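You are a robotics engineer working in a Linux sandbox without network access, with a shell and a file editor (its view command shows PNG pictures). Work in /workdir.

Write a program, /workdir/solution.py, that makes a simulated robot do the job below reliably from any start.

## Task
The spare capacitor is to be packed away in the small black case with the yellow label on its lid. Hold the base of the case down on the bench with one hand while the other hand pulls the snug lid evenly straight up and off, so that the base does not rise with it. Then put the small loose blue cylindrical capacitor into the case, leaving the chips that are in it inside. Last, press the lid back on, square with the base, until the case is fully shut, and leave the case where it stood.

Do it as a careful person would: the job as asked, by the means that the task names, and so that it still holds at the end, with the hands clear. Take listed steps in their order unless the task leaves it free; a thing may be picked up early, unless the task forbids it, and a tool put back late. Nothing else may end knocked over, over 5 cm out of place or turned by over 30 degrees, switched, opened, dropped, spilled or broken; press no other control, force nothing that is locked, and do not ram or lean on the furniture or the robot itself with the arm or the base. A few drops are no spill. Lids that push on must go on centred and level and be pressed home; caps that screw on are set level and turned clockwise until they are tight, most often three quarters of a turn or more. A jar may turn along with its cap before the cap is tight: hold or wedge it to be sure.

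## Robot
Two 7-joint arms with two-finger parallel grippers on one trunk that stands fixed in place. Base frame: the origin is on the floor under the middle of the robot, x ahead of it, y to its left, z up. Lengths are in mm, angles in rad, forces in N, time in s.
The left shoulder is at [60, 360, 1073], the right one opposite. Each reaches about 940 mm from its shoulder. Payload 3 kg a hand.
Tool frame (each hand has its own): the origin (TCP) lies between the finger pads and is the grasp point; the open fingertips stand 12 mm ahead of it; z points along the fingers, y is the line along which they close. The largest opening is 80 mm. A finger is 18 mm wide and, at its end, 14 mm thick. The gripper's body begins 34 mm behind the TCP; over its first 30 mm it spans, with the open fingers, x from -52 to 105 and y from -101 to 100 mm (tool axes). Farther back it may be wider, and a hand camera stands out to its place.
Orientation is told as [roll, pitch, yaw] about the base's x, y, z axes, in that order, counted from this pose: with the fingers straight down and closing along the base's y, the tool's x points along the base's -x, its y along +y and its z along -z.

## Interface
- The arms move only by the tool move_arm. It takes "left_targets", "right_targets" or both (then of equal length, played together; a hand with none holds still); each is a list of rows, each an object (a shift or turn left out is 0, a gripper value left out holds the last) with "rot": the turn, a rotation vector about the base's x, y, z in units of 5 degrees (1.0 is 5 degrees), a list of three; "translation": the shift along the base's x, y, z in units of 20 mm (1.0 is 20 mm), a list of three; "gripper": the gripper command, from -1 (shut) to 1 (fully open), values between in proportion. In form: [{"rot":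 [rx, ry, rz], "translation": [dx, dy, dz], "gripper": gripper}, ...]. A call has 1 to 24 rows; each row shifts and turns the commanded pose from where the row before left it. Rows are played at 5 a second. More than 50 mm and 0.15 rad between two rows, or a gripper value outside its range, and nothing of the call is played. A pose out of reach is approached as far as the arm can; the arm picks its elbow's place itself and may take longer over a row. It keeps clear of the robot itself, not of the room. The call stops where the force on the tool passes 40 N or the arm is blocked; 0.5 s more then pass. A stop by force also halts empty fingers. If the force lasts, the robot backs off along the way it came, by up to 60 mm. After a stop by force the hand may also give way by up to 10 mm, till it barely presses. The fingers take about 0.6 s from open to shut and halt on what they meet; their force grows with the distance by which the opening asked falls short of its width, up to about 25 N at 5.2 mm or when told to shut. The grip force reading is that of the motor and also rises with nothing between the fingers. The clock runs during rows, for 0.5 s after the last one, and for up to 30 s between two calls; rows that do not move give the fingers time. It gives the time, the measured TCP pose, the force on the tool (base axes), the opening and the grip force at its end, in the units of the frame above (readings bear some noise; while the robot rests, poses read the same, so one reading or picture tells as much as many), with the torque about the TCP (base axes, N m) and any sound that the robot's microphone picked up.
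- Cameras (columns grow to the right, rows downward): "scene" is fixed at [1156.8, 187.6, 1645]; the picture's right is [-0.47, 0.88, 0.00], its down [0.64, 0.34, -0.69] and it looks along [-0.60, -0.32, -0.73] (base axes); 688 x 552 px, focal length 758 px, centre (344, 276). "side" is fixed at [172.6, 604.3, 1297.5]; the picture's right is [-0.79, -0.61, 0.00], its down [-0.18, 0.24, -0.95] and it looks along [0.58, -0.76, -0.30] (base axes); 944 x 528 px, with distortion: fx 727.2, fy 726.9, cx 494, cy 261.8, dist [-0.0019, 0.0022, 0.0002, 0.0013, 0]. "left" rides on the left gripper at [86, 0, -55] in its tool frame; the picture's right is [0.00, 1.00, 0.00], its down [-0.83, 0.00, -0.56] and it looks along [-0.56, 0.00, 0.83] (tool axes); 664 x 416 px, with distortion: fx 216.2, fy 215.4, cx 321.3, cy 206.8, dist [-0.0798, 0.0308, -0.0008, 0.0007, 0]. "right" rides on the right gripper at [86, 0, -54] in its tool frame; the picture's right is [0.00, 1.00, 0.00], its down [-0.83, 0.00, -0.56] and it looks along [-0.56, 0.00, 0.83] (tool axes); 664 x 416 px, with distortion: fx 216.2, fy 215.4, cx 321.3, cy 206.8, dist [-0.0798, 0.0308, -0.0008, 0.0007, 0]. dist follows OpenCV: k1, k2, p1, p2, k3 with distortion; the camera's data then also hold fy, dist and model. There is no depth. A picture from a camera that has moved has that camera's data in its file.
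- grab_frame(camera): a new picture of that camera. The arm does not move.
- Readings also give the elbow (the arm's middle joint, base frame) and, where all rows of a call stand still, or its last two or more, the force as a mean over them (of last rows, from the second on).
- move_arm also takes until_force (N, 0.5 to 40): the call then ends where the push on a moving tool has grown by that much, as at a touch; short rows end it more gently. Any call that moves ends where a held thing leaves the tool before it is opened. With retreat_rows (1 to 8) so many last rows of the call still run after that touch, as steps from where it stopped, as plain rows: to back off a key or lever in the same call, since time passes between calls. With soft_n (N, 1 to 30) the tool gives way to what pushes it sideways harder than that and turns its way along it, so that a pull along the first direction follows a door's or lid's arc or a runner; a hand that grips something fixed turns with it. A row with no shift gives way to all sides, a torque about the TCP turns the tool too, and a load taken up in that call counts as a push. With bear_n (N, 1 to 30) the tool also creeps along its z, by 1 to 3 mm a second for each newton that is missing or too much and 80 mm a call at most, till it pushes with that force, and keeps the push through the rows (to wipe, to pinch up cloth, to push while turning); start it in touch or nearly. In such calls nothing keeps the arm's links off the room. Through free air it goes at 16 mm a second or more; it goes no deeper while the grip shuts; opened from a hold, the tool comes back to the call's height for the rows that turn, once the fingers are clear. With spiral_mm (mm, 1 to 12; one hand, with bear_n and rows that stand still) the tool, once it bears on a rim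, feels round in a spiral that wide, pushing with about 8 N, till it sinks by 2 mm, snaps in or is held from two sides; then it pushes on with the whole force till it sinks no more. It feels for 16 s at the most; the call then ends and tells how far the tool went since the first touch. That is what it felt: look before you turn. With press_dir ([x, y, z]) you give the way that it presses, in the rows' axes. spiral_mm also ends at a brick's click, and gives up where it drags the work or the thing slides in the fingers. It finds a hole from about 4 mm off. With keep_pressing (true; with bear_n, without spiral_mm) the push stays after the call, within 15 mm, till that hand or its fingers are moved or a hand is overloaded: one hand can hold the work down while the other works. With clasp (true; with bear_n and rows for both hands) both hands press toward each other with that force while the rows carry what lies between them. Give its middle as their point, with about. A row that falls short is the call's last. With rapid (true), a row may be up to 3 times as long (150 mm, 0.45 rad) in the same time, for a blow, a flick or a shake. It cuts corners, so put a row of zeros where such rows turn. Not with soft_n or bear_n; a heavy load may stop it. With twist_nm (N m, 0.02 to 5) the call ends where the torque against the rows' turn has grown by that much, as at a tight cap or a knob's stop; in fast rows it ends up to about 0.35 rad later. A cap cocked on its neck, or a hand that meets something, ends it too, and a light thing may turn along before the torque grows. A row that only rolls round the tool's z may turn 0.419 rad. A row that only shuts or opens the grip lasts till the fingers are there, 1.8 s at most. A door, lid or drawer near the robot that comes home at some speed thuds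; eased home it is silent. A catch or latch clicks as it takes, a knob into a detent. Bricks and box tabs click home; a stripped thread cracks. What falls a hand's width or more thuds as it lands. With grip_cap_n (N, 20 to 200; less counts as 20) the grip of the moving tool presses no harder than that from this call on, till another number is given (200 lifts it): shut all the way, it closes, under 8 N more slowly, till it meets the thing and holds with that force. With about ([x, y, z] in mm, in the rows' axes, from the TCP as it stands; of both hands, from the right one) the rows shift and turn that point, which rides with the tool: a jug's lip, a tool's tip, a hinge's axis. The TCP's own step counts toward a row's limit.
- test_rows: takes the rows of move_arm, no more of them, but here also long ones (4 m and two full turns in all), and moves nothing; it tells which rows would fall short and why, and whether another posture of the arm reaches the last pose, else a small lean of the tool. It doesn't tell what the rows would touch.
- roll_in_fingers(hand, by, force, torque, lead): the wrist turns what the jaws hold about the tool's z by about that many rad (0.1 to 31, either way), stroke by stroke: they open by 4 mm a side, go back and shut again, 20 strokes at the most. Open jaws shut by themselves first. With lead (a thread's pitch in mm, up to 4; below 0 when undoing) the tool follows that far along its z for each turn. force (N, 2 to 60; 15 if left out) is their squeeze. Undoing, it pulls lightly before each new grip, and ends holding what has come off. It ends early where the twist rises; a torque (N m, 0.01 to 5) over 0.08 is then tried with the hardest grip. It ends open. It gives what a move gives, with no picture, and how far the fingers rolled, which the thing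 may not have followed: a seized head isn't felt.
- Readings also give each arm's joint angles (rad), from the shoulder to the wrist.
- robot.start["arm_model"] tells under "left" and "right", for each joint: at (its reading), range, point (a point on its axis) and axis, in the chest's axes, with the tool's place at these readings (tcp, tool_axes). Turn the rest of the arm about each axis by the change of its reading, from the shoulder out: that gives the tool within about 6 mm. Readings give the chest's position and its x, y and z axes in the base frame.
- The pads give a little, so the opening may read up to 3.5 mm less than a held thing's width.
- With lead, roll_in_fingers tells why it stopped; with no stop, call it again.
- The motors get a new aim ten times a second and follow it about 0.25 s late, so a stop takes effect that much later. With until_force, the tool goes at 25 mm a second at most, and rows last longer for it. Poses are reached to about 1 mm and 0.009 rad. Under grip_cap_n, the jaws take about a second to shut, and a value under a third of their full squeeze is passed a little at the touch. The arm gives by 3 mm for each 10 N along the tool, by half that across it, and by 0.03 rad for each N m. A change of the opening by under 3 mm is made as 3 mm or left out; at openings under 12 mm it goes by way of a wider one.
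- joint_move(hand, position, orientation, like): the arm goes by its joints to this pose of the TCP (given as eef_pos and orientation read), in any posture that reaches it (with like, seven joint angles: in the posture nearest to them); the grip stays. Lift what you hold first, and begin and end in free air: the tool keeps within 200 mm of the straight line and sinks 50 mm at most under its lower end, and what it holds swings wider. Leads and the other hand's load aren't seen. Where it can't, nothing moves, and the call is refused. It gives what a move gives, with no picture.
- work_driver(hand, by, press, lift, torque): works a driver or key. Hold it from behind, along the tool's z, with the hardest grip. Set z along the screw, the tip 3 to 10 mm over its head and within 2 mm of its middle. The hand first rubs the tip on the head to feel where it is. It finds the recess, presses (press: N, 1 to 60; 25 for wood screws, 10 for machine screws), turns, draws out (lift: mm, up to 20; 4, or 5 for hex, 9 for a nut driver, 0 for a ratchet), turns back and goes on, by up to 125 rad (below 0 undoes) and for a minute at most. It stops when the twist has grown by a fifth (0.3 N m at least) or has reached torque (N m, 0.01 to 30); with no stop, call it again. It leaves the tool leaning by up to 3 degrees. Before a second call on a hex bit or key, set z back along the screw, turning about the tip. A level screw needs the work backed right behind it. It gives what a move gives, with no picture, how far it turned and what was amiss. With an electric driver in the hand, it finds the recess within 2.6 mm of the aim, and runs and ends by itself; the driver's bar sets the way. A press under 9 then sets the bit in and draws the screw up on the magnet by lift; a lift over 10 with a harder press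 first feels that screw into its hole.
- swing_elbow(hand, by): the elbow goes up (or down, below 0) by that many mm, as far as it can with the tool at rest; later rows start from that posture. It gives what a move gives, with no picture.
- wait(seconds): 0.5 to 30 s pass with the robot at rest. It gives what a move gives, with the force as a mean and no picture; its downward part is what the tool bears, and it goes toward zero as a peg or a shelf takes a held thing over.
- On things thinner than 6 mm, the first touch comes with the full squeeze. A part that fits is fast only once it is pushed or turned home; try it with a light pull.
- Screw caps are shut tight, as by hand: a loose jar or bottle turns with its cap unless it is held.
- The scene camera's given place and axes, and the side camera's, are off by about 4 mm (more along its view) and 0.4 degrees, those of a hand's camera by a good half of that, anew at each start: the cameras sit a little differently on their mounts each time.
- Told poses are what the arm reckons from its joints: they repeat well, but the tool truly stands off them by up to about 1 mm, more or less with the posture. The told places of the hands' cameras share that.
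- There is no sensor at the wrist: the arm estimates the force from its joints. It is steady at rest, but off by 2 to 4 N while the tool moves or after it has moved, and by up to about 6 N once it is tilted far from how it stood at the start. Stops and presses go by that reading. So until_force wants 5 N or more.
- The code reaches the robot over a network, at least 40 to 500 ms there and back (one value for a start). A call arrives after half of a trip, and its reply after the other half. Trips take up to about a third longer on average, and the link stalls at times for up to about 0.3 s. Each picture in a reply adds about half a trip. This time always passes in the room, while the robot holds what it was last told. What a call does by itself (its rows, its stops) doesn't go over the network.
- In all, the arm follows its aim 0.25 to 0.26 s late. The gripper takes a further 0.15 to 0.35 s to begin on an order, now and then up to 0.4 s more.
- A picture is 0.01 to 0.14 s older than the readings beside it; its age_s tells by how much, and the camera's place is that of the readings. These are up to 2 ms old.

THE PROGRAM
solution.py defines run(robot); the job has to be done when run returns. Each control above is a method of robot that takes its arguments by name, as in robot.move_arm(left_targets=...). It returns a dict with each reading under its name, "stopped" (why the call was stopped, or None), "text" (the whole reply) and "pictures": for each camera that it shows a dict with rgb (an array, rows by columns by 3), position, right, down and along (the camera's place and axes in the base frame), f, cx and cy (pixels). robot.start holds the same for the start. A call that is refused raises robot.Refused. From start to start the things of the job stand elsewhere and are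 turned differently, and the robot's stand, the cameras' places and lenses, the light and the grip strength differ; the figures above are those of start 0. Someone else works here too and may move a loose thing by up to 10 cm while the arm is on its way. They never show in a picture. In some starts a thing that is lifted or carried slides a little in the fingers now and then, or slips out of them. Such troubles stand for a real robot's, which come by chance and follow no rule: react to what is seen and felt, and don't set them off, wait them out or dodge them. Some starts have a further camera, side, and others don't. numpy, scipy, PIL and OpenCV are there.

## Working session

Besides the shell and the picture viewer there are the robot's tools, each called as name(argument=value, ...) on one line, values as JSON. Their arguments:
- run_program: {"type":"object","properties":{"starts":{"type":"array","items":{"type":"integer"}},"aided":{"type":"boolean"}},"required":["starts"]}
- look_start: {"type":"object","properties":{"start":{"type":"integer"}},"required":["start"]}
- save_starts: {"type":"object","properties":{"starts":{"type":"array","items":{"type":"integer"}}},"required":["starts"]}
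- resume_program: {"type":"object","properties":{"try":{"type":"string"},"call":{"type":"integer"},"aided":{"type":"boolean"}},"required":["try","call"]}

Start 0 reads:
clock: 0.0
left_eef_pos: [622.3, 294.7, 1127.3]
left_orientation: [0.0, 0.002, 0.0]
left_contact_force: [0.0, 0.0, 0.0]
left_ft_torque: [0.0, 0.0, 0.0]
left_opening: 80.0
left_grasp_force: 0.0
left_joint angles: [0.042, 0.021, 0.073, 1.897, -0.002, 1.225, 0.117]
left_elbow: [147.9, 350.0, 1387.0]
right_eef_pos: [484.0, -228.8, 1162.8]
right_orientation: [0.0, 0.0, 0.0]
right_contact_force: [0.0, 0.0, 0.0]
right_ft_torque: [0.0, 0.0, 0.0]
right_opening: 80.0
right_grasp_force: 0.1
right_joint angles: [0.113, -0.37, 0.162, 2.218, 0.061, 1.292, 0.248]
right_elbow: [20.0, -350.9, 1397.0]
chest position: [-0.1, -0.0, 1073.1]
chest axes: [[1.0, -0.0002, 0.0], [0.0002, 1.0, 0.0], [0.0, 0.0, 1.0]]
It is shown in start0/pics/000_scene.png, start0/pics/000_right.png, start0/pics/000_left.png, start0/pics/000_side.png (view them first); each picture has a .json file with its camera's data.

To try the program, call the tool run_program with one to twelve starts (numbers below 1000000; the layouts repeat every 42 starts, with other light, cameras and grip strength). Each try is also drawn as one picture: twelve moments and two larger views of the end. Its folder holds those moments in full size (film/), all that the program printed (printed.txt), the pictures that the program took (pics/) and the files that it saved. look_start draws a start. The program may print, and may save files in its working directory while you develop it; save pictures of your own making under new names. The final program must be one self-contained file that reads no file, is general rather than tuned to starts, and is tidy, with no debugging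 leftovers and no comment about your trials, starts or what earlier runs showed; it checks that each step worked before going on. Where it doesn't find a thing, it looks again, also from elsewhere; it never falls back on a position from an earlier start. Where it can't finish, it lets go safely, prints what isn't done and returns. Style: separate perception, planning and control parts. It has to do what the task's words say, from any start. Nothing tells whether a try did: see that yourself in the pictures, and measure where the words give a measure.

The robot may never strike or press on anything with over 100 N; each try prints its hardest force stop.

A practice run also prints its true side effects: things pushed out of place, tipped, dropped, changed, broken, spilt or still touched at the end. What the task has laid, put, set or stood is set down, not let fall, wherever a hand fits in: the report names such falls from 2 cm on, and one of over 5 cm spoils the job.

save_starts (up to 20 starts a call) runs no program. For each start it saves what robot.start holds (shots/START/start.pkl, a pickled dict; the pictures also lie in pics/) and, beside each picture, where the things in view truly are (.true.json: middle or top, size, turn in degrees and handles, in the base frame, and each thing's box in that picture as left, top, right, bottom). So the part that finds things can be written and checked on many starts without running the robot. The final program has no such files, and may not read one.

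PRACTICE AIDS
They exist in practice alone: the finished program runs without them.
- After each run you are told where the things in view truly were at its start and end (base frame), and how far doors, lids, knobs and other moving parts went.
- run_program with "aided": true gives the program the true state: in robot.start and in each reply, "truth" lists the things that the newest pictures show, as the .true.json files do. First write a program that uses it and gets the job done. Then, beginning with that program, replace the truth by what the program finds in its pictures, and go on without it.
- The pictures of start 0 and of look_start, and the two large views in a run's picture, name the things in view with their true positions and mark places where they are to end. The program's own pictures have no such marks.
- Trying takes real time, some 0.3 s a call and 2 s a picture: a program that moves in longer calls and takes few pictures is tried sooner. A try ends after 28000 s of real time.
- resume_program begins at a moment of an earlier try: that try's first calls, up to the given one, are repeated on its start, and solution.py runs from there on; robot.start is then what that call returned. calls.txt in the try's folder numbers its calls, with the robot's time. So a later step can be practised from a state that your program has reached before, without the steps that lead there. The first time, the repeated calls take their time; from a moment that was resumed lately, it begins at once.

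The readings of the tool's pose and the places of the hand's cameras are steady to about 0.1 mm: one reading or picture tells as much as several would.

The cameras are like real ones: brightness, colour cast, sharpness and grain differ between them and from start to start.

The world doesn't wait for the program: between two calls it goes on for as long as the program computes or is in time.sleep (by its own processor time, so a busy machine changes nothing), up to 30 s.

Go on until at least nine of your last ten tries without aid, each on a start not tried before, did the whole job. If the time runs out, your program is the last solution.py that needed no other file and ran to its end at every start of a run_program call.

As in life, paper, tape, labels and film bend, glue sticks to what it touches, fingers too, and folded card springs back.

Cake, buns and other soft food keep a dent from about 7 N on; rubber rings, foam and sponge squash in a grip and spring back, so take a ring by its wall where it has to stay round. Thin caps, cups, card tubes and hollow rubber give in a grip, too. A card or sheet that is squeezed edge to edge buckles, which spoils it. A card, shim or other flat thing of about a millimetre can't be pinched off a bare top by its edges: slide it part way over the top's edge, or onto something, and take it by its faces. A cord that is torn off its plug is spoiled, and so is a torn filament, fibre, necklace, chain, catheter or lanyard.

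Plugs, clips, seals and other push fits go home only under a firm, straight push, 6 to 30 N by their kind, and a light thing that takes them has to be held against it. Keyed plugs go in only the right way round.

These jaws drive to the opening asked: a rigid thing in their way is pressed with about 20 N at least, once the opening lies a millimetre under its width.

```bash
cd /workdir; ls -laR . | head -60; nproc; free -g; python3 -c "import cv2, numpy, scipy; print(cv2.__version__, numpy.__version__, scipy.__version__)"; for f in start0/pics/*.json; do echo $f; cat $f; echo; done
```

```text
.:
total 16
drwxr-xr-x  4 agent agent 4096 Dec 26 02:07 .
drwxr-xr-x 22 root  root  4096 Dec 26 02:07 ..
drwxr-xr-x  2 agent agent 4096 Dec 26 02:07 pics
drwxr-xr-x  3 agent agent 4096 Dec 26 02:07 start0

./pics:
total 8
drwxr-xr-x 2 agent agent 4096 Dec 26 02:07 .
drwxr-xr-x 4 agent agent 4096 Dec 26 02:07 ..

./start0:
total 12
drwxr-xr-x 3 agent agent 4096 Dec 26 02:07 .
drwxr-xr-x 4 agent agent 4096 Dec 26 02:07 ..
drwxr-xr-x 2 agent agent 4096 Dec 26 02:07 pics

./start0/pics:
total 1868
drwxr-xr-x 2 agent agent   4096 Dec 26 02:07 .
drwxr-xr-x 3 agent agent   4096 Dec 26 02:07 ..
-rw-r--r-- 1 agent agent    273 Jan  1  1970 000_left.json
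-rw-r--r-- 1 agent agent 395395 Jan  1  1970 000_left.png
-rw-r--r-- 1 agent agent    273 Jan  1  1970 000_right.json
-rw-r--r-- 1 agent agent 342273 Jan  1  1970 000_right.png
-rw-r--r-- 1 agent agent    195 Jan  1  1970 000_scene.json
-rw-r--r-- 1 agent agent 473651 Jan  1  1970 000_scene.png
-rw-r--r-- 1 agent agent    274 Jan  1  1970 000_side.json
-rw-r--r-- 1 agent agent 670794 Jan  1  1970 000_side.png
2
               total        used        free      shared  buff/cache   available
Mem:               3           0           3           0           0           3
Swap:              0           0           0
4.12.0 2.3.5 1.16.1
start0/pics/000_left.json
{"position": [536.5, 294.5, 1183.1], "right": [-0.0003, 1.0, 0.0011], "down": [0.8267, -0.0003, 0.5626], "along": [0.5626, 0.0011, -0.8267], "f": 216.2, "cx": 321.3, "cy": 206.8, "fy": 215.4, "dist": [-0.0798, 0.0308, -0.0008, 0.0007, 0], "model": "radial", "age_s": 0.019}
start0/pics/000_right.json
{"position": [397.5, -228.4, 1216.3], "right": [0.0005, 1.0, 0.0008], "down": [0.8266, -0.0008, 0.5628], "along": [0.5628, 0.0003, -0.8266], "f": 216.2, "cx": 321.3, "cy": 206.8, "fy": 215.4, "dist": [-0.0798, 0.0308, -0.0008, 0.0007, 0], "model": "radial", "age_s": 0.043}
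start0/pics/000_scene.json
{"position": [1156.8, 187.6, 1645.0], "right": [-0.472, 0.8816, 0.0], "down": [0.6417, 0.3436, -0.6856], "along": [-0.6045, -0.3237, -0.7279], "f": 758.3, "cx": 344.0, "cy": 276.0, "age_s": 0.08}
start0/pics/000_side.json
{"position": [172.6, 604.3, 1297.5], "right": [-0.7929, -0.6093, 0.0], "down": [-0.183, 0.2382, -0.9538], "along": [0.5812, -0.7563, -0.3004], "f": 727.2, "cx": 494.0, "cy": 261.8, "fy": 726.9, "dist": [-0.0019, 0.0022, 0.0002, 0.0013, 0], "model": "radial", "age_s": 0.105}
```

View /workdir/start0/pics/000_scene.png

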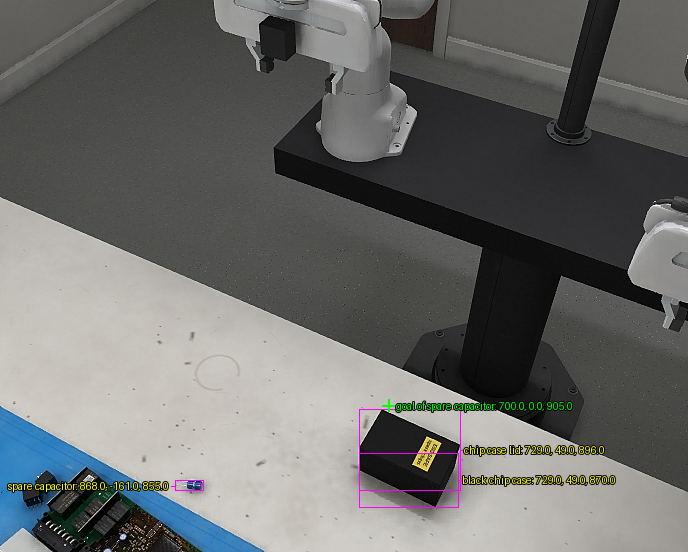

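View /workdir/start0/pics/000_right.png

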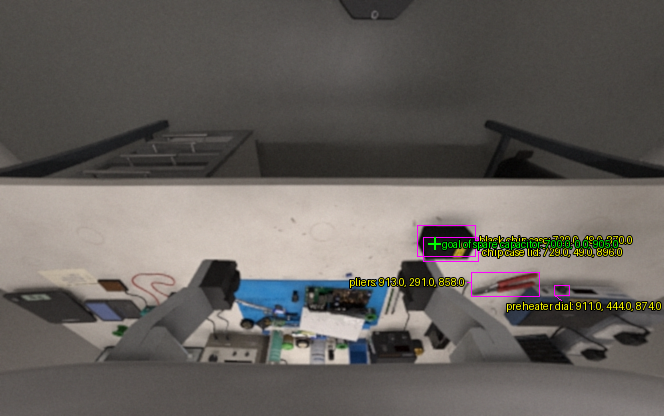

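View /workdir/start0/pics/000_left.png

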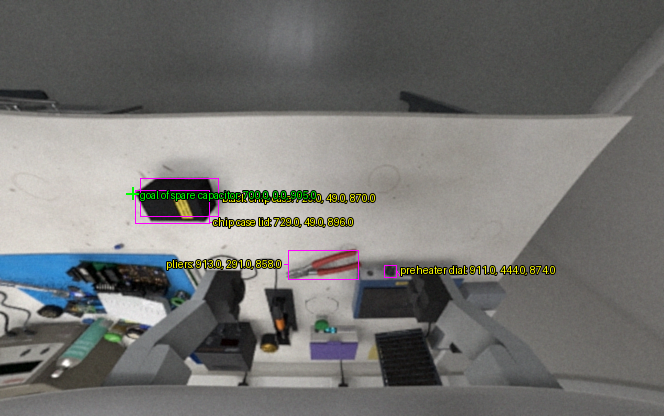

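View /workdir/start0/pics/000_side.png

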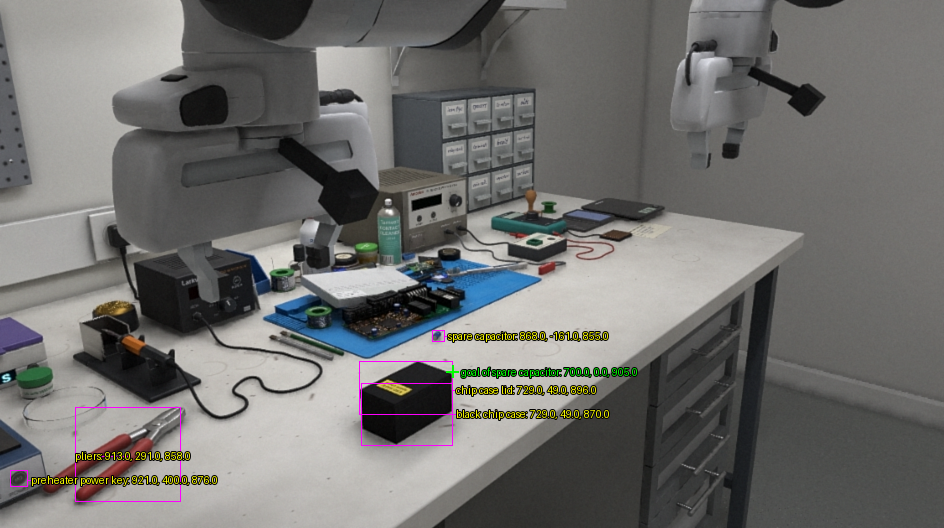

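save_starts(starts=[0,1,2,3,4,5,6,7,8,9,10,11,12,13,14,15,16,17,18,19])

```text
shots/0: start.pkl, pics/000_scene.true.json, pics/000_right.true.json, pics/000_left.true.json, pics/000_side.true.json
shots/1: start.pkl, pics/000_scene.true.json, pics/000_right.true.json, pics/000_left.true.json, pics/000_side.true.json
shots/2: start.pkl, pics/000_scene.true.json, pics/000_right.true.json, pics/000_left.true.json, pics/000_side.true.json
shots/3: start.pkl, pics/000_scene.true.json, pics/000_right.true.json, pics/000_left.true.json, pics/000_side.true.json
shots/4: start.pkl, pics/000_scene.true.json, pics/000_right.true.json, pics/000_left.true.json, pics/000_side.true.json
shots/5: start.pkl, pics/000_scene.true.json, pics/000_right.true.json, pics/000_left.true.json, pics/000_side.true.json
shots/6: start.pkl, pics/000_scene.true.json, pics/000_right.true.json, pics/000_left.true.json, pics/000_side.true.json
shots/7: start.pkl, pics/000_scene.true.json, pics/000_right.true.json, pics/000_left.true.json, pics/000_side.true.json
shots/8: start.pkl, pics/000_scene.true.json, pics/000_right.true.json, pics/000_left.true.json, pics/000_side.true.json
shots/9: start.pkl, pics/000_scene.true.json, pics/000_right.true.json, pics/000_left.true.json, pics/000_side.true.json
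shots/10: start.pkl, pics/000_scene.true.json, pics/000_right.true.json, pics/000_left.true.json, pics/000_side.true.json
shots/11: start.pkl, pics/000_scene.true.json, pics/000_right.true.json, pics/000_left.true.json, pics/000_side.true.json
shots/12: start.pkl, pics/000_scene.true.json, pics/000_right.true.json, pics/000_left.true.json, pics/000_side.true.json
shots/13: start.pkl, pics/000_scene.true.json, pics/000_right.true.json, pics/000_left.true.json, pics/000_side.true.json
shots/14: start.pkl, pics/000_scene.true.json, pics/000_right.true.json, pics/000_left.true.json, pics/000_side.true.json
shots/15: start.pkl, pics/000_scene.true.json, pics/000_right.true.json, pics/000_left.true.json, pics/000_side.true.json
shots/16: start.pkl, pics/000_scene.true.json, pics/000_right.true.json, pics/000_left.true.json, pics/000_side.true.json
shots/17: start.pkl, pics/000_scene.true.json, pics/000_right.true.json, pics/000_left.true.json, pics/000_side.true.json
shots/18: start.pkl, pics/000_scene.true.json, pics/000_right.true.json, pics/000_left.true.json, pics/000_side.true.json
shots/19: start.pkl, pics/000_scene.true.json, pics/000_right.true.json, pics/000_left.true.json, pics/000_side.true.json
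```

```bash
cd /workdir; ls shots/0 shots/0/pics; cat shots/0/pics/000_scene.true.json; echo; cat shots/0/pics/000_side.true.json; echo; python3 -c "
import pickle, numpy as np
d=pickle.load(open('shots/0/start.pkl','rb'))
for k,v in d.items():
    if k=='pictures':
        for c,p in v.items(): print(c,{a:(b.shape if hasattr(b,'shape') else b) for a,b in p.items()})
    else: print(k,':',v)
"
```

```text
shots/0:
pics
start.pkl

shots/0/pics:
000_left.json
000_left.png
000_left.true.json
000_right.json
000_right.png
000_right.true.json
000_scene.json
000_scene.png
000_scene.true.json
000_side.json
000_side.png
000_side.true.json
{"time_s": 0.0, "things": [{"name": "black chip case", "centre": [729.0, 49.0, 870.0], "size": [57.0, 98.0, 40.0], "yaw": 0.0, "tilt": 0, "foot_top_z": [850.0, 890.0], "box": [359, 453, 458, 507]}, {"name": "spare capacitor", "centre": [868.0, -161.0, 855.0], "size": [30.0, 10.0, 10.0], "yaw": 110.0, "tilt": 0, "foot_top_z": [850.0, 860.0], "box": [175, 480, 203, 490]}, {"name": "chip case lid", "centre": [729.0, 49.0, 896.0], "size": [58.0, 99.0, 12.0], "yaw": 0.0, "tilt": 0, "foot_top_z": [890.0, 902.0], "box": [359, 409, 460, 490]}, {"name": "pliers", "centre": [913.0, 291.0, 858.0], "size": [173.0, 40.0, 16.0], "yaw": -70.0, "tilt": 1, "foot_top_z": [848.0, 867.0], "handles": [[907.0, 332.0, 857.0]]}, {"name": "preheater power key", "centre": [921.0, 400.0, 876.0], "handles": [[919.0, 400.0, 876.0]], "moves": "slides", "axis": [1.0, 0.0, 0.0], "now": -0.0, "shut_open": [0.0, 2.0]}, {"name": "preheater dial", "centre": [911.0, 444.0, 874.0], "handles": [[910.0, 444.0, 874.0]], "moves": "turns", "axis": [1.0, 0.0, 0.0], "pivot": [920.0, 444.0, 874.0], "now": 0.0, "shut_open": [0.0, 240.0]}]}
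{"time_s": 0.0, "things": [{"name": "black chip case", "centre": [729.0, 49.0, 870.0], "size": [57.0, 98.0, 40.0], "yaw": 0.0, "tilt": 0, "foot_top_z": [850.0, 890.0], "box": [361, 383, 452, 445]}, {"name": "spare capacitor", "centre": [868.0, -161.0, 855.0], "size": [30.0, 10.0, 10.0], "yaw": 110.0, "tilt": 0, "foot_top_z": [850.0, 860.0], "box": [432, 330, 444, 341]}, {"name": "chip case lid", "centre": [729.0, 49.0, 896.0], "size": [58.0, 99.0, 12.0], "yaw": 0.0, "tilt": 0, "foot_top_z": [890.0, 902.0], "box": [359, 361, 452, 414]}, {"name": "pliers", "centre": [913.0, 291.0, 858.0], "size": [173.0, 40.0, 16.0], "yaw": -70.0, "tilt": 1, "foot_top_z": [848.0, 867.0], "handles": [[907.0, 332.0, 857.0]], "box": [75, 407, 180, 501]}, {"name": "preheater power key", "centre": [921.0, 400.0, 876.0], "handles": [[919.0, 400.0, 876.0]], "moves": "slides", "axis": [1.0, 0.0, 0.0], "now": -0.0, "shut_open": [0.0, 2.0], "box": [10, 470, 27, 486]}, {"name": "preheater dial", "centre": [911.0, 444.0, 874.0], "handles": [[910.0, 444.0, 874.0]], "moves": "turns", "axis": [1.0, 0.0, 0.0], "pivot": [920.0, 444.0, 874.0], "now": 0.0, "shut_open": [0.0, 240.0]}]}
stopped : None
text : clock: 0.0
left_eef_pos: [622.3, 294.7, 1127.3]
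left_orientation: [0.0, 0.002, 0.0]
left_contact_force: [0.0, 0.0, 0.0]
left_ft_torque: [0.0, 0.0, 0.0]
left_opening: 80.0
left_grasp_force: 0.0
left_joint angles: [0.042, 0.021, 0.073, 1.897, -0.002, 1.225, 0.117]
left_elbow: [147.9, 350.0, 1387.0]
right_eef_pos: [484.0, -228.8, 1162.8]
right_orientation: [0.0, 0.0, 0.0]
right_contact_force: [0.0, 0.0, 0.0]
right_ft_torque: [0.0, 0.0, 0.0]
right_opening: 80.0
right_grasp_force: 0.1
right_joint angles: [0.113, -0.37, 0.162, 2.218, 0.061, 1.292, 0.248]
right_elbow: [20.0, -350.9, 1397.0]
chest position: [-0.1, -0.0, 1073.1]
chest axes: [[1.0, -0.0002, 0.0], [0.0002, 1.0, 0.0], [0.0, 0.0, 1.0]]
clock : 0.0
left_eef_pos : [622.3, 294.7, 1127.3]
left_orientation : [0.0, 0.002, 0.0]
left_contact_force : [0.0, 0.0, 0.0]
left_ft_torque : [0.0, 0.0, 0.0]
left_opening : 80.0
left_grasp_force : 0.0
left_joint angles : [0.042, 0.021, 0.073, 1.897, -0.002, 1.225, 0.117]
left_elbow : [147.9, 350.0, 1387.0]
right_eef_pos : [484.0, -228.8, 1162.8]
right_orientation : [0.0, 0.0, 0.0]
right_contact_force : [0.0, 0.0, 0.0]
right_ft_torque : [0.0, 0.0, 0.0]
right_opening : 80.0
right_grasp_force : 0.1
right_joint angles : [0.113, -0.37, 0.162, 2.218, 0.061, 1.292, 0.248]
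right_elbow : [20.0, -350.9, 1397.0]
chest position : [-0.1, -0.0, 1073.1]
chest axes : [[1.0, -0.0002, 0.0], [0.0002, 1.0, 0.0], [0.0, 0.0, 1.0]]
scene {'position': (3,), 'right': (3,), 'down': (3,), 'along': (3,), 'f': 758.3, 'cx': 344.0, 'cy': 276.0, 'age_s': 0.08, 'rgb': (552, 688, 3)}
right {'position': (3,), 'right': (3,), 'down': (3,), 'along': (3,), 'f': 216.2, 'cx': 321.3, 'cy': 206.8, 'fy': 215.4, 'dist': (5,), 'model': 'radial', 'age_s': 0.043, 'rgb': (416, 664, 3)}
left {'position': (3,), 'right': (3,), 'down': (3,), 'along': (3,), 'f': 216.2, 'cx': 321.3, 'cy': 206.8, 'fy': 215.4, 'dist': (5,), 'model': 'radial', 'age_s': 0.019, 'rgb': (416, 664, 3)}
side {'position': (3,), 'right': (3,), 'down': (3,), 'along': (3,), 'f': 727.2, 'cx': 494.0, 'cy': 261.8, 'fy': 726.9, 'dist': (5,), 'model': 'radial', 'age_s': 0.105, 'rgb': (528, 944, 3)}
arm_model : {'left': {'at': [0.04224, 0.02059, 0.07383, 1.89717, -0.00157, 1.22505, 0.11764], 'range': [[-2.86234, 2.86234], [-1.72788, 1.72788], [-2.86234, 2.86234], [0.10472, 3.03687], [-2.86234, 2.86234], [-0.57596, 3.12414], [-3.64774, 2.07694]], 'point': [[60.0, 360.0, 0.0], [60.0, 360.0, 0.0], [66.5, 359.7, 315.9], [148.4, 350.2, 314.2], [535.0, 305.0, 261.3], [535.0, 305.0, 261.3], [622.3, 294.8, 154.2]], 'axis': [[0.0, 0.0, -1.0], [0.0422, 0.9991, 0.0], [-0.0205, 0.0009, -0.9998], [0.1157, 0.9933, -0.0015], [-0.9341, 0.1094, 0.3399], [0.1163, 0.9932, -0.0001], [0.0009, -0.0001, 1.0]], 'slides': [False, False, False, False, False, False, False], 'tcp': [622.2, 294.8, 54.2], 'tool_axes': [[-1.0, -0.001, 0.0009], [-0.001, 1.0, 0.0001], [-0.0009, 0.0001, -1.0]]}, 'right': {'at': [0.11414, -0.37036, 0.16162, 2.21779, 0.06091, 1.29085, 0.24784], 'range': [[-2.86234, 2.86234], [-1.72788, 1.72788], [-2.86234, 2.86234], [0.10472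, 3.03687], [-2.86234, 2.86234], [-0.57596, 3.12414], [-3.64774, 2.07694]], 'point': [[60.0, -360.0, 0.0], [60.0, -360.0, 0.0], [-53.6, -373.0, 294.6], [20.2, -351.2, 324.0], [398.8, -250.1, 296.9], [398.8, -250.1, 296.9], [484.0, -228.5, 189.8]], 'axis': [[0.0, 0.0, 1.0], [-0.1139, 0.9935, 0.0], [-0.3596, -0.0412, 0.9322], [-0.2615, 0.9634, -0.0583], [0.9315, 0.2361, -0.2769], [-0.2456, 0.9694, 0.0002], [-0.0006, 0.0001, -1.0]], 'slides': [False, False, False, False, False, False, False], 'tcp': [484.0, -228.5, 89.8], 'tool_axes': [[-1.0, -0.0003, 0.0006], [-0.0003, 1.0, 0.0001], [-0.0006, 0.0001, -1.0]]}}
```

save_starts(starts=[20,21,22,23,24,25,26,27,28,29,30,31,32,33,34,35,36,37,38,39])

```text
shots/20: start.pkl, pics/000_scene.true.json, pics/000_right.true.json, pics/000_left.true.json, pics/000_side.true.json
shots/21: start.pkl, pics/000_scene.true.json, pics/000_right.true.json, pics/000_left.true.json, pics/000_side.true.json
shots/22: start.pkl, pics/000_scene.true.json, pics/000_right.true.json, pics/000_left.true.json, pics/000_side.true.json
shots/23: start.pkl, pics/000_scene.true.json, pics/000_right.true.json, pics/000_left.true.json, pics/000_side.true.json
shots/24: start.pkl, pics/000_scene.true.json, pics/000_right.true.json, pics/000_left.true.json, pics/000_side.true.json
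shots/25: start.pkl, pics/000_scene.true.json, pics/000_right.true.json, pics/000_left.true.json, pics/000_side.true.json
shots/26: start.pkl, pics/000_scene.true.json, pics/000_right.true.json, pics/000_left.true.json, pics/000_side.true.json
shots/27: start.pkl, pics/000_scene.true.json, pics/000_right.true.json, pics/000_left.true.json, pics/000_side.true.json
shots/28: start.pkl, pics/000_scene.true.json, pics/000_right.true.json, pics/000_left.true.json, pics/000_side.true.json
shots/29: start.pkl, pics/000_scene.true.json, pics/000_right.true.json, pics/000_left.true.json, pics/000_side.true.json
shots/30: start.pkl, pics/000_scene.true.json, pics/000_right.true.json, pics/000_left.true.json, pics/000_side.true.json
shots/31: start.pkl, pics/000_scene.true.json, pics/000_right.true.json, pics/000_left.true.json, pics/000_side.true.json
shots/32: start.pkl, pics/000_scene.true.json, pics/000_right.true.json, pics/000_left.true.json, pics/000_side.true.json
shots/33: start.pkl, pics/000_scene.true.json, pics/000_right.true.json, pics/000_left.true.json, pics/000_side.true.json
shots/34: start.pkl, pics/000_scene.true.json, pics/000_right.true.json, pics/000_left.true.json, pics/000_side.true.json
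shots/35: start.pkl, pics/000_scene.true.json, pics/000_right.true.json, pics/000_left.true.json, pics/000_side.true.json
shots/36: start.pkl, pics/000_scene.true.json, pics/000_right.true.json, pics/000_left.true.json, pics/000_side.true.json
shots/37: start.pkl, pics/000_scene.true.json, pics/000_right.true.json, pics/000_left.true.json, pics/000_side.true.json
shots/38: start.pkl, pics/000_scene.true.json, pics/000_right.true.json, pics/000_left.true.json, pics/000_side.true.json
shots/39: start.pkl, pics/000_scene.true.json, pics/000_right.true.json, pics/000_left.true.json, pics/000_side.true.json
```

```bash
cd /workdir; cat > tab.py <<'E'
import pickle, json, glob, os, numpy as np
for s in sorted(int(x) for x in os.listdir('shots')):
    d=pickle.load(open(f'shots/{s}/start.pkl','rb'))
    t=json.load(open(f'shots/{s}/pics/000_scene.true.json'))['things']
    T={x['name']:x for x in t}
    def f(n):
        x=T.get(n)
        return None if x is None else (x['centre'],x['size'],x['yaw'],x['tilt'],'box' in x)
    print(s,list(d['pictures']), 'chest',d['chest position'],d['chest axes'][0],'L',d['left_eef_pos'],d['left_orientation'],'R',d['right_eef_pos'],d['right_orientation'])
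    print('    ',f('black chip case'),f('chip case lid'),'\n    ',f('spare capacitor'), d['pictures']['scene']['position'], [n for n in T if n not in ('black chip case','chip case lid','spare capacitor')])
E
python3 tab.py
```

```text
0 ['scene', 'right', 'left', 'side'] chest [-0.1, -0.0, 1073.1] [1.0, -0.0002, 0.0] L [622.3, 294.7, 1127.3] [0.0, 0.002, 0.0] R [484.0, -228.8, 1162.8] [0.0, 0.0, 0.0]
     ([729.0, 49.0, 870.0], [57.0, 98.0, 40.0], 0.0, 0, True) ([729.0, 49.0, 896.0], [58.0, 99.0, 12.0], 0.0, 0, True) 
     ([868.0, -161.0, 855.0], [30.0, 10.0, 10.0], 110.0, 0, True) [1156.8  187.6 1645. ] ['pliers', 'preheater power key', 'preheater dial']
1 ['scene', 'right', 'left', 'side'] chest [0.0, 0.1, 1072.9] [1.0, -0.0002, 0.0] L [501.2, 214.3, 1178.5] [0.0, 0.0, 0.0] R [508.5, -172.2, 1201.4] [0.0, 0.0, 0.0]
     ([779.0, 99.0, 870.0], [57.0, 98.0, 40.0], 0.0, 0, True) ([779.0, 99.0, 896.0], [58.0, 99.0, 12.0], 0.0, 0, True) 
     ([722.0, -186.0, 855.0], [30.0, 10.0, 10.0], 61.0, 0, True) [ 798.4 -561.2 1482.8] []
2 ['scene', 'right', 'left', 'side'] chest [-0.0, 0.1, 1072.9] [1.0, -0.0002, 0.0] L [601.4, 338.3, 1208.5] [0.0, 0.0, 0.0] R [606.3, -185.9, 1125.6] [0.0, -0.002, 0.0]
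     ([729.0, 99.0, 870.0], [57.0, 98.0, 40.0], 0.0, 0, True) ([729.0, 99.0, 896.0], [58.0, 99.0, 12.0], 0.0, 0, True) 
     ([717.0, -4.0, 855.0], [30.0, 10.0, 10.0], -170.0, 0, True) [1156.6  129.8 1558.8] ['new relay', 'old relay', 'control board']
3 ['scene', 'right', 'left', 'side'] chest [0.0, 0.2, 1073.0] [1.0, 0.0, 0.0] L [528.4, 241.0, 1199.2] [0.0, 0.002, -0.002] R [651.6, -213.0, 1205.1] [0.0, 0.0, 0.0]
     ([828.0, 99.0, 870.0], [57.0, 98.0, 40.0], 0.0, 0, True) ([829.0, 99.0, 896.0], [58.0, 99.0, 12.0], 0.0, 0, True) 
     ([845.0, -21.0, 855.0], [30.0, 10.0, 10.0], 67.0, 0, True) [1343.   162.4 1427.4] []
4 ['scene', 'right', 'left', 'side'] chest [0.1, 0.1, 1073.2] [1.0, 0.0, 0.0] L [604.7, 252.7, 1172.9] [0.0, 0.0, -0.002] R [597.7, -332.2, 1187.2] [0.0, 0.0, 0.0]
     ([828.0, 99.0, 870.0], [57.0, 98.0, 40.0], 0.0, 0, True) ([829.0, 99.0, 896.0], [58.0, 99.0, 12.0], 0.0, 0, True) 
     ([806.0, -220.0, 855.0], [30.0, 10.0, 10.0], 13.0, 0, True) [ 876.4 -714.1 1418.6] []
5 ['scene', 'right', 'left', 'side'] chest [-0.1, 0.1, 1072.9] [1.0, -0.0002, 0.0] L [520.4, 237.2, 1150.9] [0.0, 0.0, 0.0] R [539.5, -229.4, 1176.0] [0.0, 0.0, 0.0]
     ([829.0, 149.0, 870.0], [57.0, 98.0, 40.0], 0.0, 0, True) ([829.0, 149.0, 896.0], [58.0, 99.0, 12.0], 0.0, 0, True) 
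     ([845.0, -192.0, 855.0], [30.0, 10.0, 10.0], 103.0, 0, True) [1152.3 -411.4 1492.1] []
6 ['scene', 'right', 'left', 'side'] chest [-0.0, -0.1, 1072.9] [1.0, -0.0002, 0.0] L [478.9, 242.4, 1188.3] [0.0, 0.0, 0.0] R [493.7, -150.5, 1182.0] [0.0, 0.002, -0.002]
     ([729.0, 49.0, 870.0], [57.0, 98.0, 40.0], 0.0, 0, True) ([729.0, 49.0, 896.0], [58.0, 99.0, 12.0], 0.0, 0, True) 
     ([788.0, 15.0, 855.0], [30.0, 10.0, 10.0], 54.0, 0, True) [1170.  -235.8 1445.3] []
7 ['scene', 'right', 'left', 'side'] chest [-0.0, 0.1, 1072.9] [1.0, -0.0002, 0.0] L [479.6, 249.9, 1210.1] [0.0, 0.0, -0.004] R [484.7, -239.3, 1197.6] [0.0, 0.0, 0.0]
     ([779.0, 99.0, 870.0], [57.0, 98.0, 40.0], 0.0, 0, True) None 
     ([842.0, -187.0, 855.0], [30.0, 10.0, 10.0], 14.0, 0, True) [ 760.7  679.6 1462.8] []
8 ['scene', 'right', 'left', 'side'] chest [-0.0, 0.2, 1072.9] [1.0, -0.0002, 0.0] L [490.0, 240.0, 1191.3] [0.002, 0.0, -0.002] R [584.5, -302.4, 1170.0] [-0.002, 0.0, 0.0]
     ([829.0, 99.0, 870.0], [57.0, 98.0, 40.0], 0.0, 0, True) None 
     ([786.0, -96.0, 855.0], [30.0, 10.0, 10.0], -100.0, 0, True) [1182.4  445.1 1450.5] []
9 ['scene', 'right', 'left', 'side'] chest [0.0, 0.1, 1072.9] [1.0, 0.0, 0.0] L [544.9, 162.6, 1101.5] [0.0, 0.0, 0.0] R [496.0, -273.6, 1208.5] [-0.004, 0.0, 0.002]
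     ([778.0, 49.0, 870.0], [57.0, 98.0, 40.0], 0.0, 0, True) ([779.0, 49.0, 896.0], [58.0, 99.0, 12.0], 0.0, 0, True) 
     ([764.0, -240.0, 855.0], [30.0, 10.0, 10.0], -32.0, 0, True) [ 800.7 -697.5 1428.8] []
10 ['scene', 'right', 'left', 'side'] chest [0.0, 0.1, 1073.0] [1.0, -0.0002, 0.0] L [512.4, 184.2, 1161.0] [0.0, 0.002, -0.002] R [631.2, -283.9, 1188.1] [0.0, -0.002, -0.002]
     ([829.0, 99.0, 870.0], [57.0, 98.0, 40.0], 0.0, 0, True) ([829.0, 99.0, 896.0], [58.0, 99.0, 12.0], 0.0, 0, True) 
     ([864.0, -125.0, 855.0], [30.0, 10.0, 10.0], -128.0, 0, True) [ 867.6  386.2 1649.5] []
11 ['scene', 'right', 'left', 'side'] chest [0.0, -0.0, 1073.0] [1.0, -0.0002, 0.0] L [592.9, 316.2, 1146.3] [0.0, -0.002, 0.002] R [544.4, -168.1, 1196.2] [0.0, 0.0, 0.0]
     ([729.0, 149.0, 870.0], [57.0, 98.0, 40.0], 0.0, 0, True) ([729.0, 149.0, 896.0], [58.0, 99.0, 12.0], 0.0, 0, True) 
     ([681.0, -23.0, 855.0], [30.0, 10.0, 10.0], 150.0, 0, True) [1132.3 -150.4 1493.4] ['pliers']
12 ['scene', 'right', 'left', 'side'] chest [-0.1, -0.0, 1073.0] [1.0, -0.0002, 0.0] L [486.2, 277.9, 1147.4] [0.0, 0.0, 0.0] R [659.2, -233.3, 1101.9] [0.002, 0.0, 0.0]
     ([779.0, 99.0, 870.0], [57.0, 98.0, 40.0], 0.0, 0, True) ([779.0, 99.0, 896.0], [58.0, 99.0, 12.0], 0.0, 0, True) 
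     ([759.0, -53.0, 855.0], [30.0, 10.0, 10.0], 57.0, 0, True) [1197.9 -268.7 1489.8] ['new relay', 'old relay', 'control board']
13 ['scene', 'right', 'left', 'side'] chest [0.1, -0.1, 1072.9] [1.0, -0.0002, 0.0] L [546.0, 238.1, 1169.9] [0.0, 0.0, -0.001] R [532.4, -263.1, 1164.7] [0.0, 0.0, 0.0]
     ([779.0, 99.0, 870.0], [57.0, 98.0, 40.0], 0.0, 0, True) ([779.0, 99.0, 896.0], [58.0, 99.0, 12.0], 0.0, 0, True) 
     ([677.0, -294.0, 855.0], [30.0, 10.0, 10.0], 89.0, 0, True) [ 912.9  409.8 1608.4] []
14 ['scene', 'right', 'left', 'side'] chest [-0.2, 0.1, 1073.1] [1.0, -0.0002, 0.0] L [588.4, 329.6, 1127.4] [0.0, -0.002, -0.002] R [493.0, -192.8, 1117.8] [0.0, 0.002, -0.002]
     ([729.0, 99.0, 870.0], [57.0, 98.0, 40.0], 0.0, 0, True) ([729.0, 99.0, 896.0], [58.0, 99.0, 12.0], 0.0, 0, True) 
     ([788.0, 5.0, 855.0], [30.0, 10.0, 10.0], 74.0, 0, True) [ 984.2 -432.8 1466.5] ['pliers', 'preheater dial']
15 ['scene', 'right', 'left', 'side'] chest [0.1, -0.1, 1072.9] [1.0, -0.0002, 0.0] L [612.4, 325.7, 1122.5] [0.0, -0.002, -0.002] R [593.3, -215.5, 1122.4] [-0.002, 0.0, 0.0]
     ([729.0, 149.0, 870.0], [57.0, 98.0, 40.0], 0.0, 0, True) ([729.0, 149.0, 896.0], [58.0, 99.0, 12.0], 0.0, 0, True) 
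     ([679.0, 4.0, 855.0], [30.0, 10.0, 10.0], -43.0, 0, True) [1098.8 -199.8 1506.3] ['pliers', 'preheater power key', 'old relay', 'new relay', 'preheater dial']
16 ['scene', 'right', 'left', 'side'] chest [-0.1, 0.2, 1073.1] [1.0, 0.0, 0.0] L [607.9, 262.7, 1113.1] [0.0, 0.0, 0.0] R [494.2, -175.5, 1192.4] [0.005, 0.002, -0.003]
     ([728.0, 149.0, 870.0], [57.0, 98.0, 40.0], 0.0, 0, True) ([729.0, 149.0, 896.0], [58.0, 99.0, 12.0], 0.0, 0, True) 
     ([730.0, -108.0, 855.0], [30.0, 10.0, 10.0], 170.0, 0, True) [1082.4  -37.5 1594.1] ['pliers']
17 ['scene', 'right', 'left', 'side'] chest [-0.0, -0.0, 1072.8] [1.0, -0.0002, 0.0] L [509.1, 204.1, 1176.0] [0.0, 0.0, 0.0] R [626.2, -169.5, 1122.4] [0.0, 0.002, 0.0]
     ([779.0, 99.0, 870.0], [57.0, 98.0, 40.0], 0.0, 0, True) ([779.0, 99.0, 896.0], [58.0, 99.0, 12.0], 0.0, 0, True) 
     ([860.0, 46.0, 855.0], [30.0, 10.0, 10.0], -119.0, 0, True) [ 925.6  461.6 1580.2] ['new relay']
18 ['scene', 'right', 'left', 'side'] chest [0.2, 0.1, 1073.1] [1.0, -0.0002, 0.0] L [552.3, 137.8, 1136.2] [0.0, 0.0, 0.0] R [480.3, -234.1, 1122.6] [0.0, 0.0, 0.0]
     ([729.0, 49.0, 870.0], [57.0, 98.0, 40.0], 0.0, 0, True) ([729.0, 49.0, 896.0], [58.0, 99.0, 12.0], 0.0, 0, True) 
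     ([815.0, -226.0, 855.0], [30.0, 10.0, 10.0], 126.0, 0, True) [ 762.2  529.5 1528.1] []
19 ['scene', 'right', 'left', 'side'] chest [0.0, -0.0, 1073.1] [1.0, -0.0002, 0.0] L [488.9, 225.0, 1108.0] [0.0, 0.0, 0.0] R [546.5, -225.8, 1174.1] [0.0, 0.0, 0.002]
     ([729.0, 99.0, 870.0], [57.0, 98.0, 40.0], 0.0, 0, True) ([729.0, 99.0, 896.0], [58.0, 99.0, 12.0], 0.0, 0, True) 
     ([777.0, 2.0, 855.0], [30.0, 10.0, 10.0], 0.0, 0, True) [1050.  -454.7 1401.3] []
20 ['scene', 'right', 'left', 'side'] chest [0.1, -0.1, 1072.9] [1.0, -0.0002, 0.0] L [586.3, 381.5, 1167.1] [0.002, 0.0, 0.0] R [614.5, -181.0, 1193.4] [0.0, 0.0, 0.0]
     ([779.0, 149.0, 870.0], [57.0, 98.0, 40.0], 0.0, 0, True) ([779.0, 149.0, 896.0], [58.0, 99.0, 12.0], 0.0, 0, True) 
     ([698.0, 151.0, 855.0], [30.0, 10.0, 10.0], 135.0, 0, True) [1145.6 -250.7 1486.9] []
21 ['scene', 'right', 'left', 'side'] chest [-0.0, -0.1, 1073.0] [1.0, -0.0002, 0.0] L [588.0, 251.8, 1167.3] [0.0, 0.0, 0.0] R [626.8, -218.9, 1168.9] [0.0, 0.0, 0.0]
     ([729.0, 99.0, 870.0], [57.0, 98.0, 40.0], 0.0, 0, True) ([729.0, 99.0, 896.0], [58.0, 99.0, 12.0], 0.0, 0, True) 
     ([839.0, -119.0, 855.0], [30.0, 10.0, 10.0], 11.0, 0, True) [1120.  -457.1 1392.1] ['new relay', 'old relay']
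22 ['scene', 'right', 'left', 'side'] chest [-0.1, -0.0, 1073.0] [1.0, -0.0002, 0.0] L [523.9, 184.9, 1160.2] [0.0, -0.002, 0.0] R [551.8, -197.9, 1112.4] [0.0, 0.0, 0.0]
     ([779.0, 99.0, 870.0], [57.0, 98.0, 40.0], 0.0, 0, True) ([779.0, 99.0, 896.0], [58.0, 99.0, 12.0], 0.0, 0, True) 
     ([767.0, -127.0, 855.0], [30.0, 10.0, 10.0], 91.0, 0, True) [ 932.   375.1 1567.7] []
23 ['scene', 'right', 'left', 'side'] chest [0.0, 0.1, 1073.1] [1.0, -0.0002, 0.0] L [492.1, 191.8, 1127.7] [0.0, 0.0, 0.0] R [506.3, -234.0, 1186.7] [0.0, -0.002, 0.0]
     ([729.0, 99.0, 870.0], [57.0, 98.0, 40.0], 0.0, 0, True) ([729.0, 99.0, 896.0], [58.0, 99.0, 12.0], 0.0, 0, True) 
     ([809.0, -45.0, 855.0], [30.0, 10.0, 10.0], -151.0, 0, True) [ 862.8 -604.9 1431.9] []
24 ['scene', 'right', 'left', 'side'] chest [0.1, -0.0, 1072.9] [1.0, -0.0002, 0.0] L [524.7, 311.2, 1117.8] [0.0, 0.002, -0.002] R [588.3, -186.9, 1119.0] [0.0, 0.0, -0.002]
     ([829.0, 149.0, 870.0], [57.0, 98.0, 40.0], 0.0, 0, True) ([829.0, 149.0, 896.0], [58.0, 99.0, 12.0], 0.0, 0, True) 
     ([832.0, -10.0, 855.0], [30.0, 10.0, 10.0], 6.0, 0, True) [1299.5  281.7 1433.9] []
25 ['scene', 'right', 'left', 'side'] chest [0.2, -0.1, 1072.6] [1.0, -0.0002, 0.0] L [546.7, 314.3, 1114.6] [0.0, 0.0, -0.002] R [586.4, -190.0, 1101.3] [0.0, -0.002, -0.002]
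     ([779.0, 99.0, 870.0], [57.0, 98.0, 40.0], 0.0, 0, True) ([779.0, 99.0, 896.0], [58.0, 99.0, 12.0], 0.0, 0, True) 
     ([745.0, -28.0, 855.0], [30.0, 10.0, 10.0], -125.0, 0, True) [ 909.7  573.4 1492.5] []
26 ['scene', 'right', 'left', 'side'] chest [0.1, -0.0, 1072.9] [1.0, 0.0, 0.0] L [634.8, 182.9, 1197.7] [0.0, 0.0, 0.0] R [563.4, -223.6, 1167.3] [0.0, 0.0, -0.002]
     ([828.0, 99.0, 870.0], [57.0, 98.0, 40.0], 0.0, 0, True) ([829.0, 99.0, 896.0], [58.0, 99.0, 12.0], 0.0, 0, True) 
     ([822.0, -243.0, 855.0], [30.0, 10.0, 10.0], 53.0, 0, True) [ 796.7 -682.8 1430.8] []
27 ['scene', 'right', 'left', 'side'] chest [-0.1, 0.1, 1073.1] [1.0, 0.0, 0.0] L [507.1, 225.5, 1188.7] [0.0, 0.0, 0.0] R [639.4, -280.1, 1150.2] [0.0, 0.0, 0.0]
     ([828.0, 99.0, 870.0], [57.0, 98.0, 40.0], 0.0, 0, True) None 
     ([838.0, -303.0, 855.0], [30.0, 10.0, 10.0], 95.0, 0, True) [ 866.7  598.2 1496.6] []
28 ['scene', 'right', 'left', 'side'] chest [-0.1, 0.1, 1073.0] [1.0, -0.0002, 0.0] L [581.8, 295.0, 1102.1] [0.0, 0.0, 0.0] R [553.4, -191.8, 1176.6] [0.0, 0.0, -0.002]
     ([779.0, 99.0, 870.0], [57.0, 98.0, 40.0], 0.0, 0, True) ([779.0, 99.0, 896.0], [58.0, 99.0, 12.0], 0.0, 0, True) 
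     ([678.0, -2.0, 855.0], [30.0, 10.0, 10.0], -157.0, 0, True) [1042.5  452.5 1481.9] ['pliers']
29 ['scene', 'right', 'left', 'side'] chest [0.1, -0.0, 1073.2] [1.0, -0.0002, 0.0] L [584.5, 313.6, 1133.9] [-0.002, 0.0, -0.002] R [581.9, -267.9, 1109.9] [0.0, -0.002, 0.002]
     ([779.0, 99.0, 870.0], [57.0, 98.0, 40.0], 0.0, 0, True) ([779.0, 99.0, 896.0], [58.0, 99.0, 12.0], 0.0, 0, True) 
     ([730.0, -18.0, 855.0], [30.0, 10.0, 10.0], -41.0, 0, True) [1062.5 -413.4 1503.4] []
30 ['scene', 'right', 'left', 'side'] chest [-0.1, 0.1, 1073.0] [1.0, -0.0002, 0.0] L [497.3, 262.4, 1157.5] [0.0, 0.0, -0.002] R [613.9, -145.7, 1150.3] [0.0, 0.0, 0.0]
     ([779.0, 149.0, 870.0], [57.0, 98.0, 40.0], 0.0, 0, True) ([779.0, 149.0, 896.0], [58.0, 99.0, 12.0], 0.0, 0, True) 
     ([740.0, -31.0, 855.0], [30.0, 10.0, 10.0], 25.0, 0, True) [1204.9 -242.8 1410.4] []
31 ['scene', 'right', 'left', 'side'] chest [0.0, 0.2, 1072.9] [1.0, -0.0002, 0.0] L [548.3, 346.4, 1192.9] [0.0, 0.0, 0.0] R [673.9, -163.7, 1142.2] [0.0, 0.0, 0.0]
     ([779.0, 99.0, 870.0], [57.0, 98.0, 40.0], 0.0, 0, True) ([779.0, 99.0, 896.0], [58.0, 99.0, 12.0], 0.0, 0, True) 
     ([696.0, 84.0, 855.0], [30.0, 10.0, 10.0], -81.0, 0, True) [1194.9 -117.  1495. ] ['new relay', 'old relay', 'control board']
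32 ['scene', 'right', 'left', 'side'] chest [0.1, -0.1, 1073.1] [1.0, -0.0002, 0.0] L [518.8, 157.8, 1138.1] [0.0, 0.0, 0.0] R [526.1, -260.8, 1206.7] [0.0, 0.0, 0.0]
     ([779.0, 99.0, 870.0], [57.0, 98.0, 40.0], 0.0, 0, True) ([779.0, 99.0, 896.0], [58.0, 99.0, 12.0], 0.0, 0, True) 
     ([664.0, -154.0, 855.0], [30.0, 10.0, 10.0], -120.0, 0, True) [1108.8  -24.6 1575.7] []
33 ['scene', 'right', 'left', 'side'] chest [0.0, -0.0, 1072.8] [1.0, -0.0002, 0.0] L [499.9, 264.0, 1106.8] [0.0, 0.0, 0.0] R [653.0, -209.4, 1111.5] [0.0, 0.0, 0.0]
     ([729.0, 99.0, 870.0], [57.0, 98.0, 40.0], 0.0, 0, True) ([729.0, 99.0, 896.0], [58.0, 99.0, 12.0], 0.0, 0, True) 
     ([637.0, -40.0, 855.0], [30.0, 10.0, 10.0], 4.0, 0, True) [1147.1  169.8 1431.3] ['new relay', 'old relay', 'control board', 'cover flap']
34 ['scene', 'right', 'left', 'side'] chest [-0.0, -0.0, 1073.1] [1.0, -0.0002, 0.0] L [578.3, 255.3, 1201.3] [0.002, 0.002, 0.0] R [490.7, -152.1, 1193.0] [0.001, 0.0, -0.002]
     ([779.0, 149.0, 870.0], [57.0, 98.0, 40.0], 0.0, 0, True) ([779.0, 149.0, 896.0], [58.0, 99.0, 12.0], 0.0, 0, True) 
     ([753.0, -232.0, 855.0], [30.0, 10.0, 10.0], -94.0, 0, True) [1182.5  260.4 1540.4] []
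35 ['scene', 'right', 'left', 'side'] chest [0.1, -0.0, 1073.0] [1.0, -0.0002, 0.0] L [508.8, 122.1, 1108.9] [0.0, 0.0, 0.0] R [498.1, -202.3, 1158.0] [0.002, 0.0, -0.002]
     ([829.0, 49.0, 870.0], [57.0, 98.0, 40.0], 0.0, 0, True) ([829.0, 49.0, 896.0], [58.0, 99.0, 12.0], 0.0, 0, True) 
     ([787.0, -225.0, 855.0], [30.0, 10.0, 10.0], 172.0, 0, True) [ 835.6  511.7 1468.6] []
36 ['scene', 'right', 'left', 'side'] chest [-0.0, 0.1, 1073.1] [1.0, -0.0002, 0.0] L [647.8, 261.4, 1154.6] [0.002, 0.002, -0.002] R [549.8, -213.6, 1199.0] [0.0, 0.0, 0.0]
     ([829.0, 99.0, 870.0], [57.0, 98.0, 40.0], 0.0, 0, True) ([829.0, 99.0, 896.0], [58.0, 99.0, 12.0], 0.0, 0, True) 
     ([763.0, 13.0, 855.0], [30.0, 10.0, 10.0], -61.0, 0, True) [1301.8  156.7 1477.4] []
37 ['scene', 'right', 'left', 'side'] chest [-0.0, -0.1, 1072.9] [1.0, 0.0, 0.0] L [535.8, 126.5, 1108.2] [0.0, -0.002, 0.0] R [496.9, -288.5, 1135.1] [0.0, 0.0, 0.0]
     ([778.0, 99.0, 870.0], [57.0, 98.0, 40.0], 0.0, 0, True) ([779.0, 99.0, 896.0], [58.0, 99.0, 12.0], 0.0, 0, True) 
     ([805.0, -341.0, 855.0], [30.0, 10.0, 10.0], 36.0, 0, True) [  930.  -1016.6  1675.2] []
38 ['scene', 'right', 'left', 'side'] chest [-0.0, 0.1, 1073.2] [1.0, -0.0002, 0.0] L [450.3, 246.1, 1173.5] [0.0, 0.0, 0.0] R [573.9, -124.8, 1136.3] [0.0, 0.0, 0.0]
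     ([829.0, 99.0, 870.0], [57.0, 98.0, 40.0], 0.0, 0, True) ([829.0, 99.0, 896.0], [58.0, 99.0, 12.0], 0.0, 0, True) 
     ([715.0, 101.0, 855.0], [30.0, 10.0, 10.0], 142.0, 0, True) [ 964.2 -515.4 1928.7] []
39 ['scene', 'right', 'left', 'side'] chest [-0.1, 0.1, 1072.9] [1.0, 0.0, 0.0] L [471.7, 258.0, 1187.0] [0.0, 0.0, 0.002] R [515.4, -97.3, 1198.0] [-0.002, 0.0, 0.003]
     ([828.0, 149.0, 870.0], [57.0, 98.0, 40.0], 0.0, 0, True) None 
     ([737.0, 96.0, 855.0], [30.0, 10.0, 10.0], 44.0, 0, True) [ 794.3  611.  1552.2] []
```

```bash
cd /workdir; cat > mont.py <<'E'
import sys, cv2, numpy as np
def mont(files, cols, out, w=None, labels=None):
    ims=[cv2.imread(f) if isinstance(f,str) else f for f in files]
    if w: ims=[cv2.resize(i,(w,int(i.shape[0]*w/i.shape[1])),interpolation=cv2.INTER_AREA if w<i.shape[1] else cv2.INTER_CUBIC) for i in ims]
    H=max(i.shape[0] for i in ims); W=max(i.shape[1] for i in ims)
    rows=(len(ims)+cols-1)//cols
    M=np.zeros((rows*H,cols*W,3),np.uint8)
    for k,i in enumerate(ims):
        r,c=divmod(k,cols); M[r*H:r*H+i.shape[0],c*W:c*W+i.shape[1]]=i
        if labels: cv2.putText(M,str(labels[k]),(c*W+4,r*H+16),0,0.55,(0,255,0),1,cv2.LINE_AA)
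    cv2.imwrite(out,M)
E
mkdir -p v; python3 -c "
from mont import *
mont([f'shots/{s}/pics/000_scene.png' for s in range(20)],5,'v/scene_a.png',400,list(range(20)))
mont([f'shots/{s}/pics/000_scene.png' for s in range(20,40)],5,'v/scene_b.png',400,list(range(20,40)))
"
```

```text
(no output)
```

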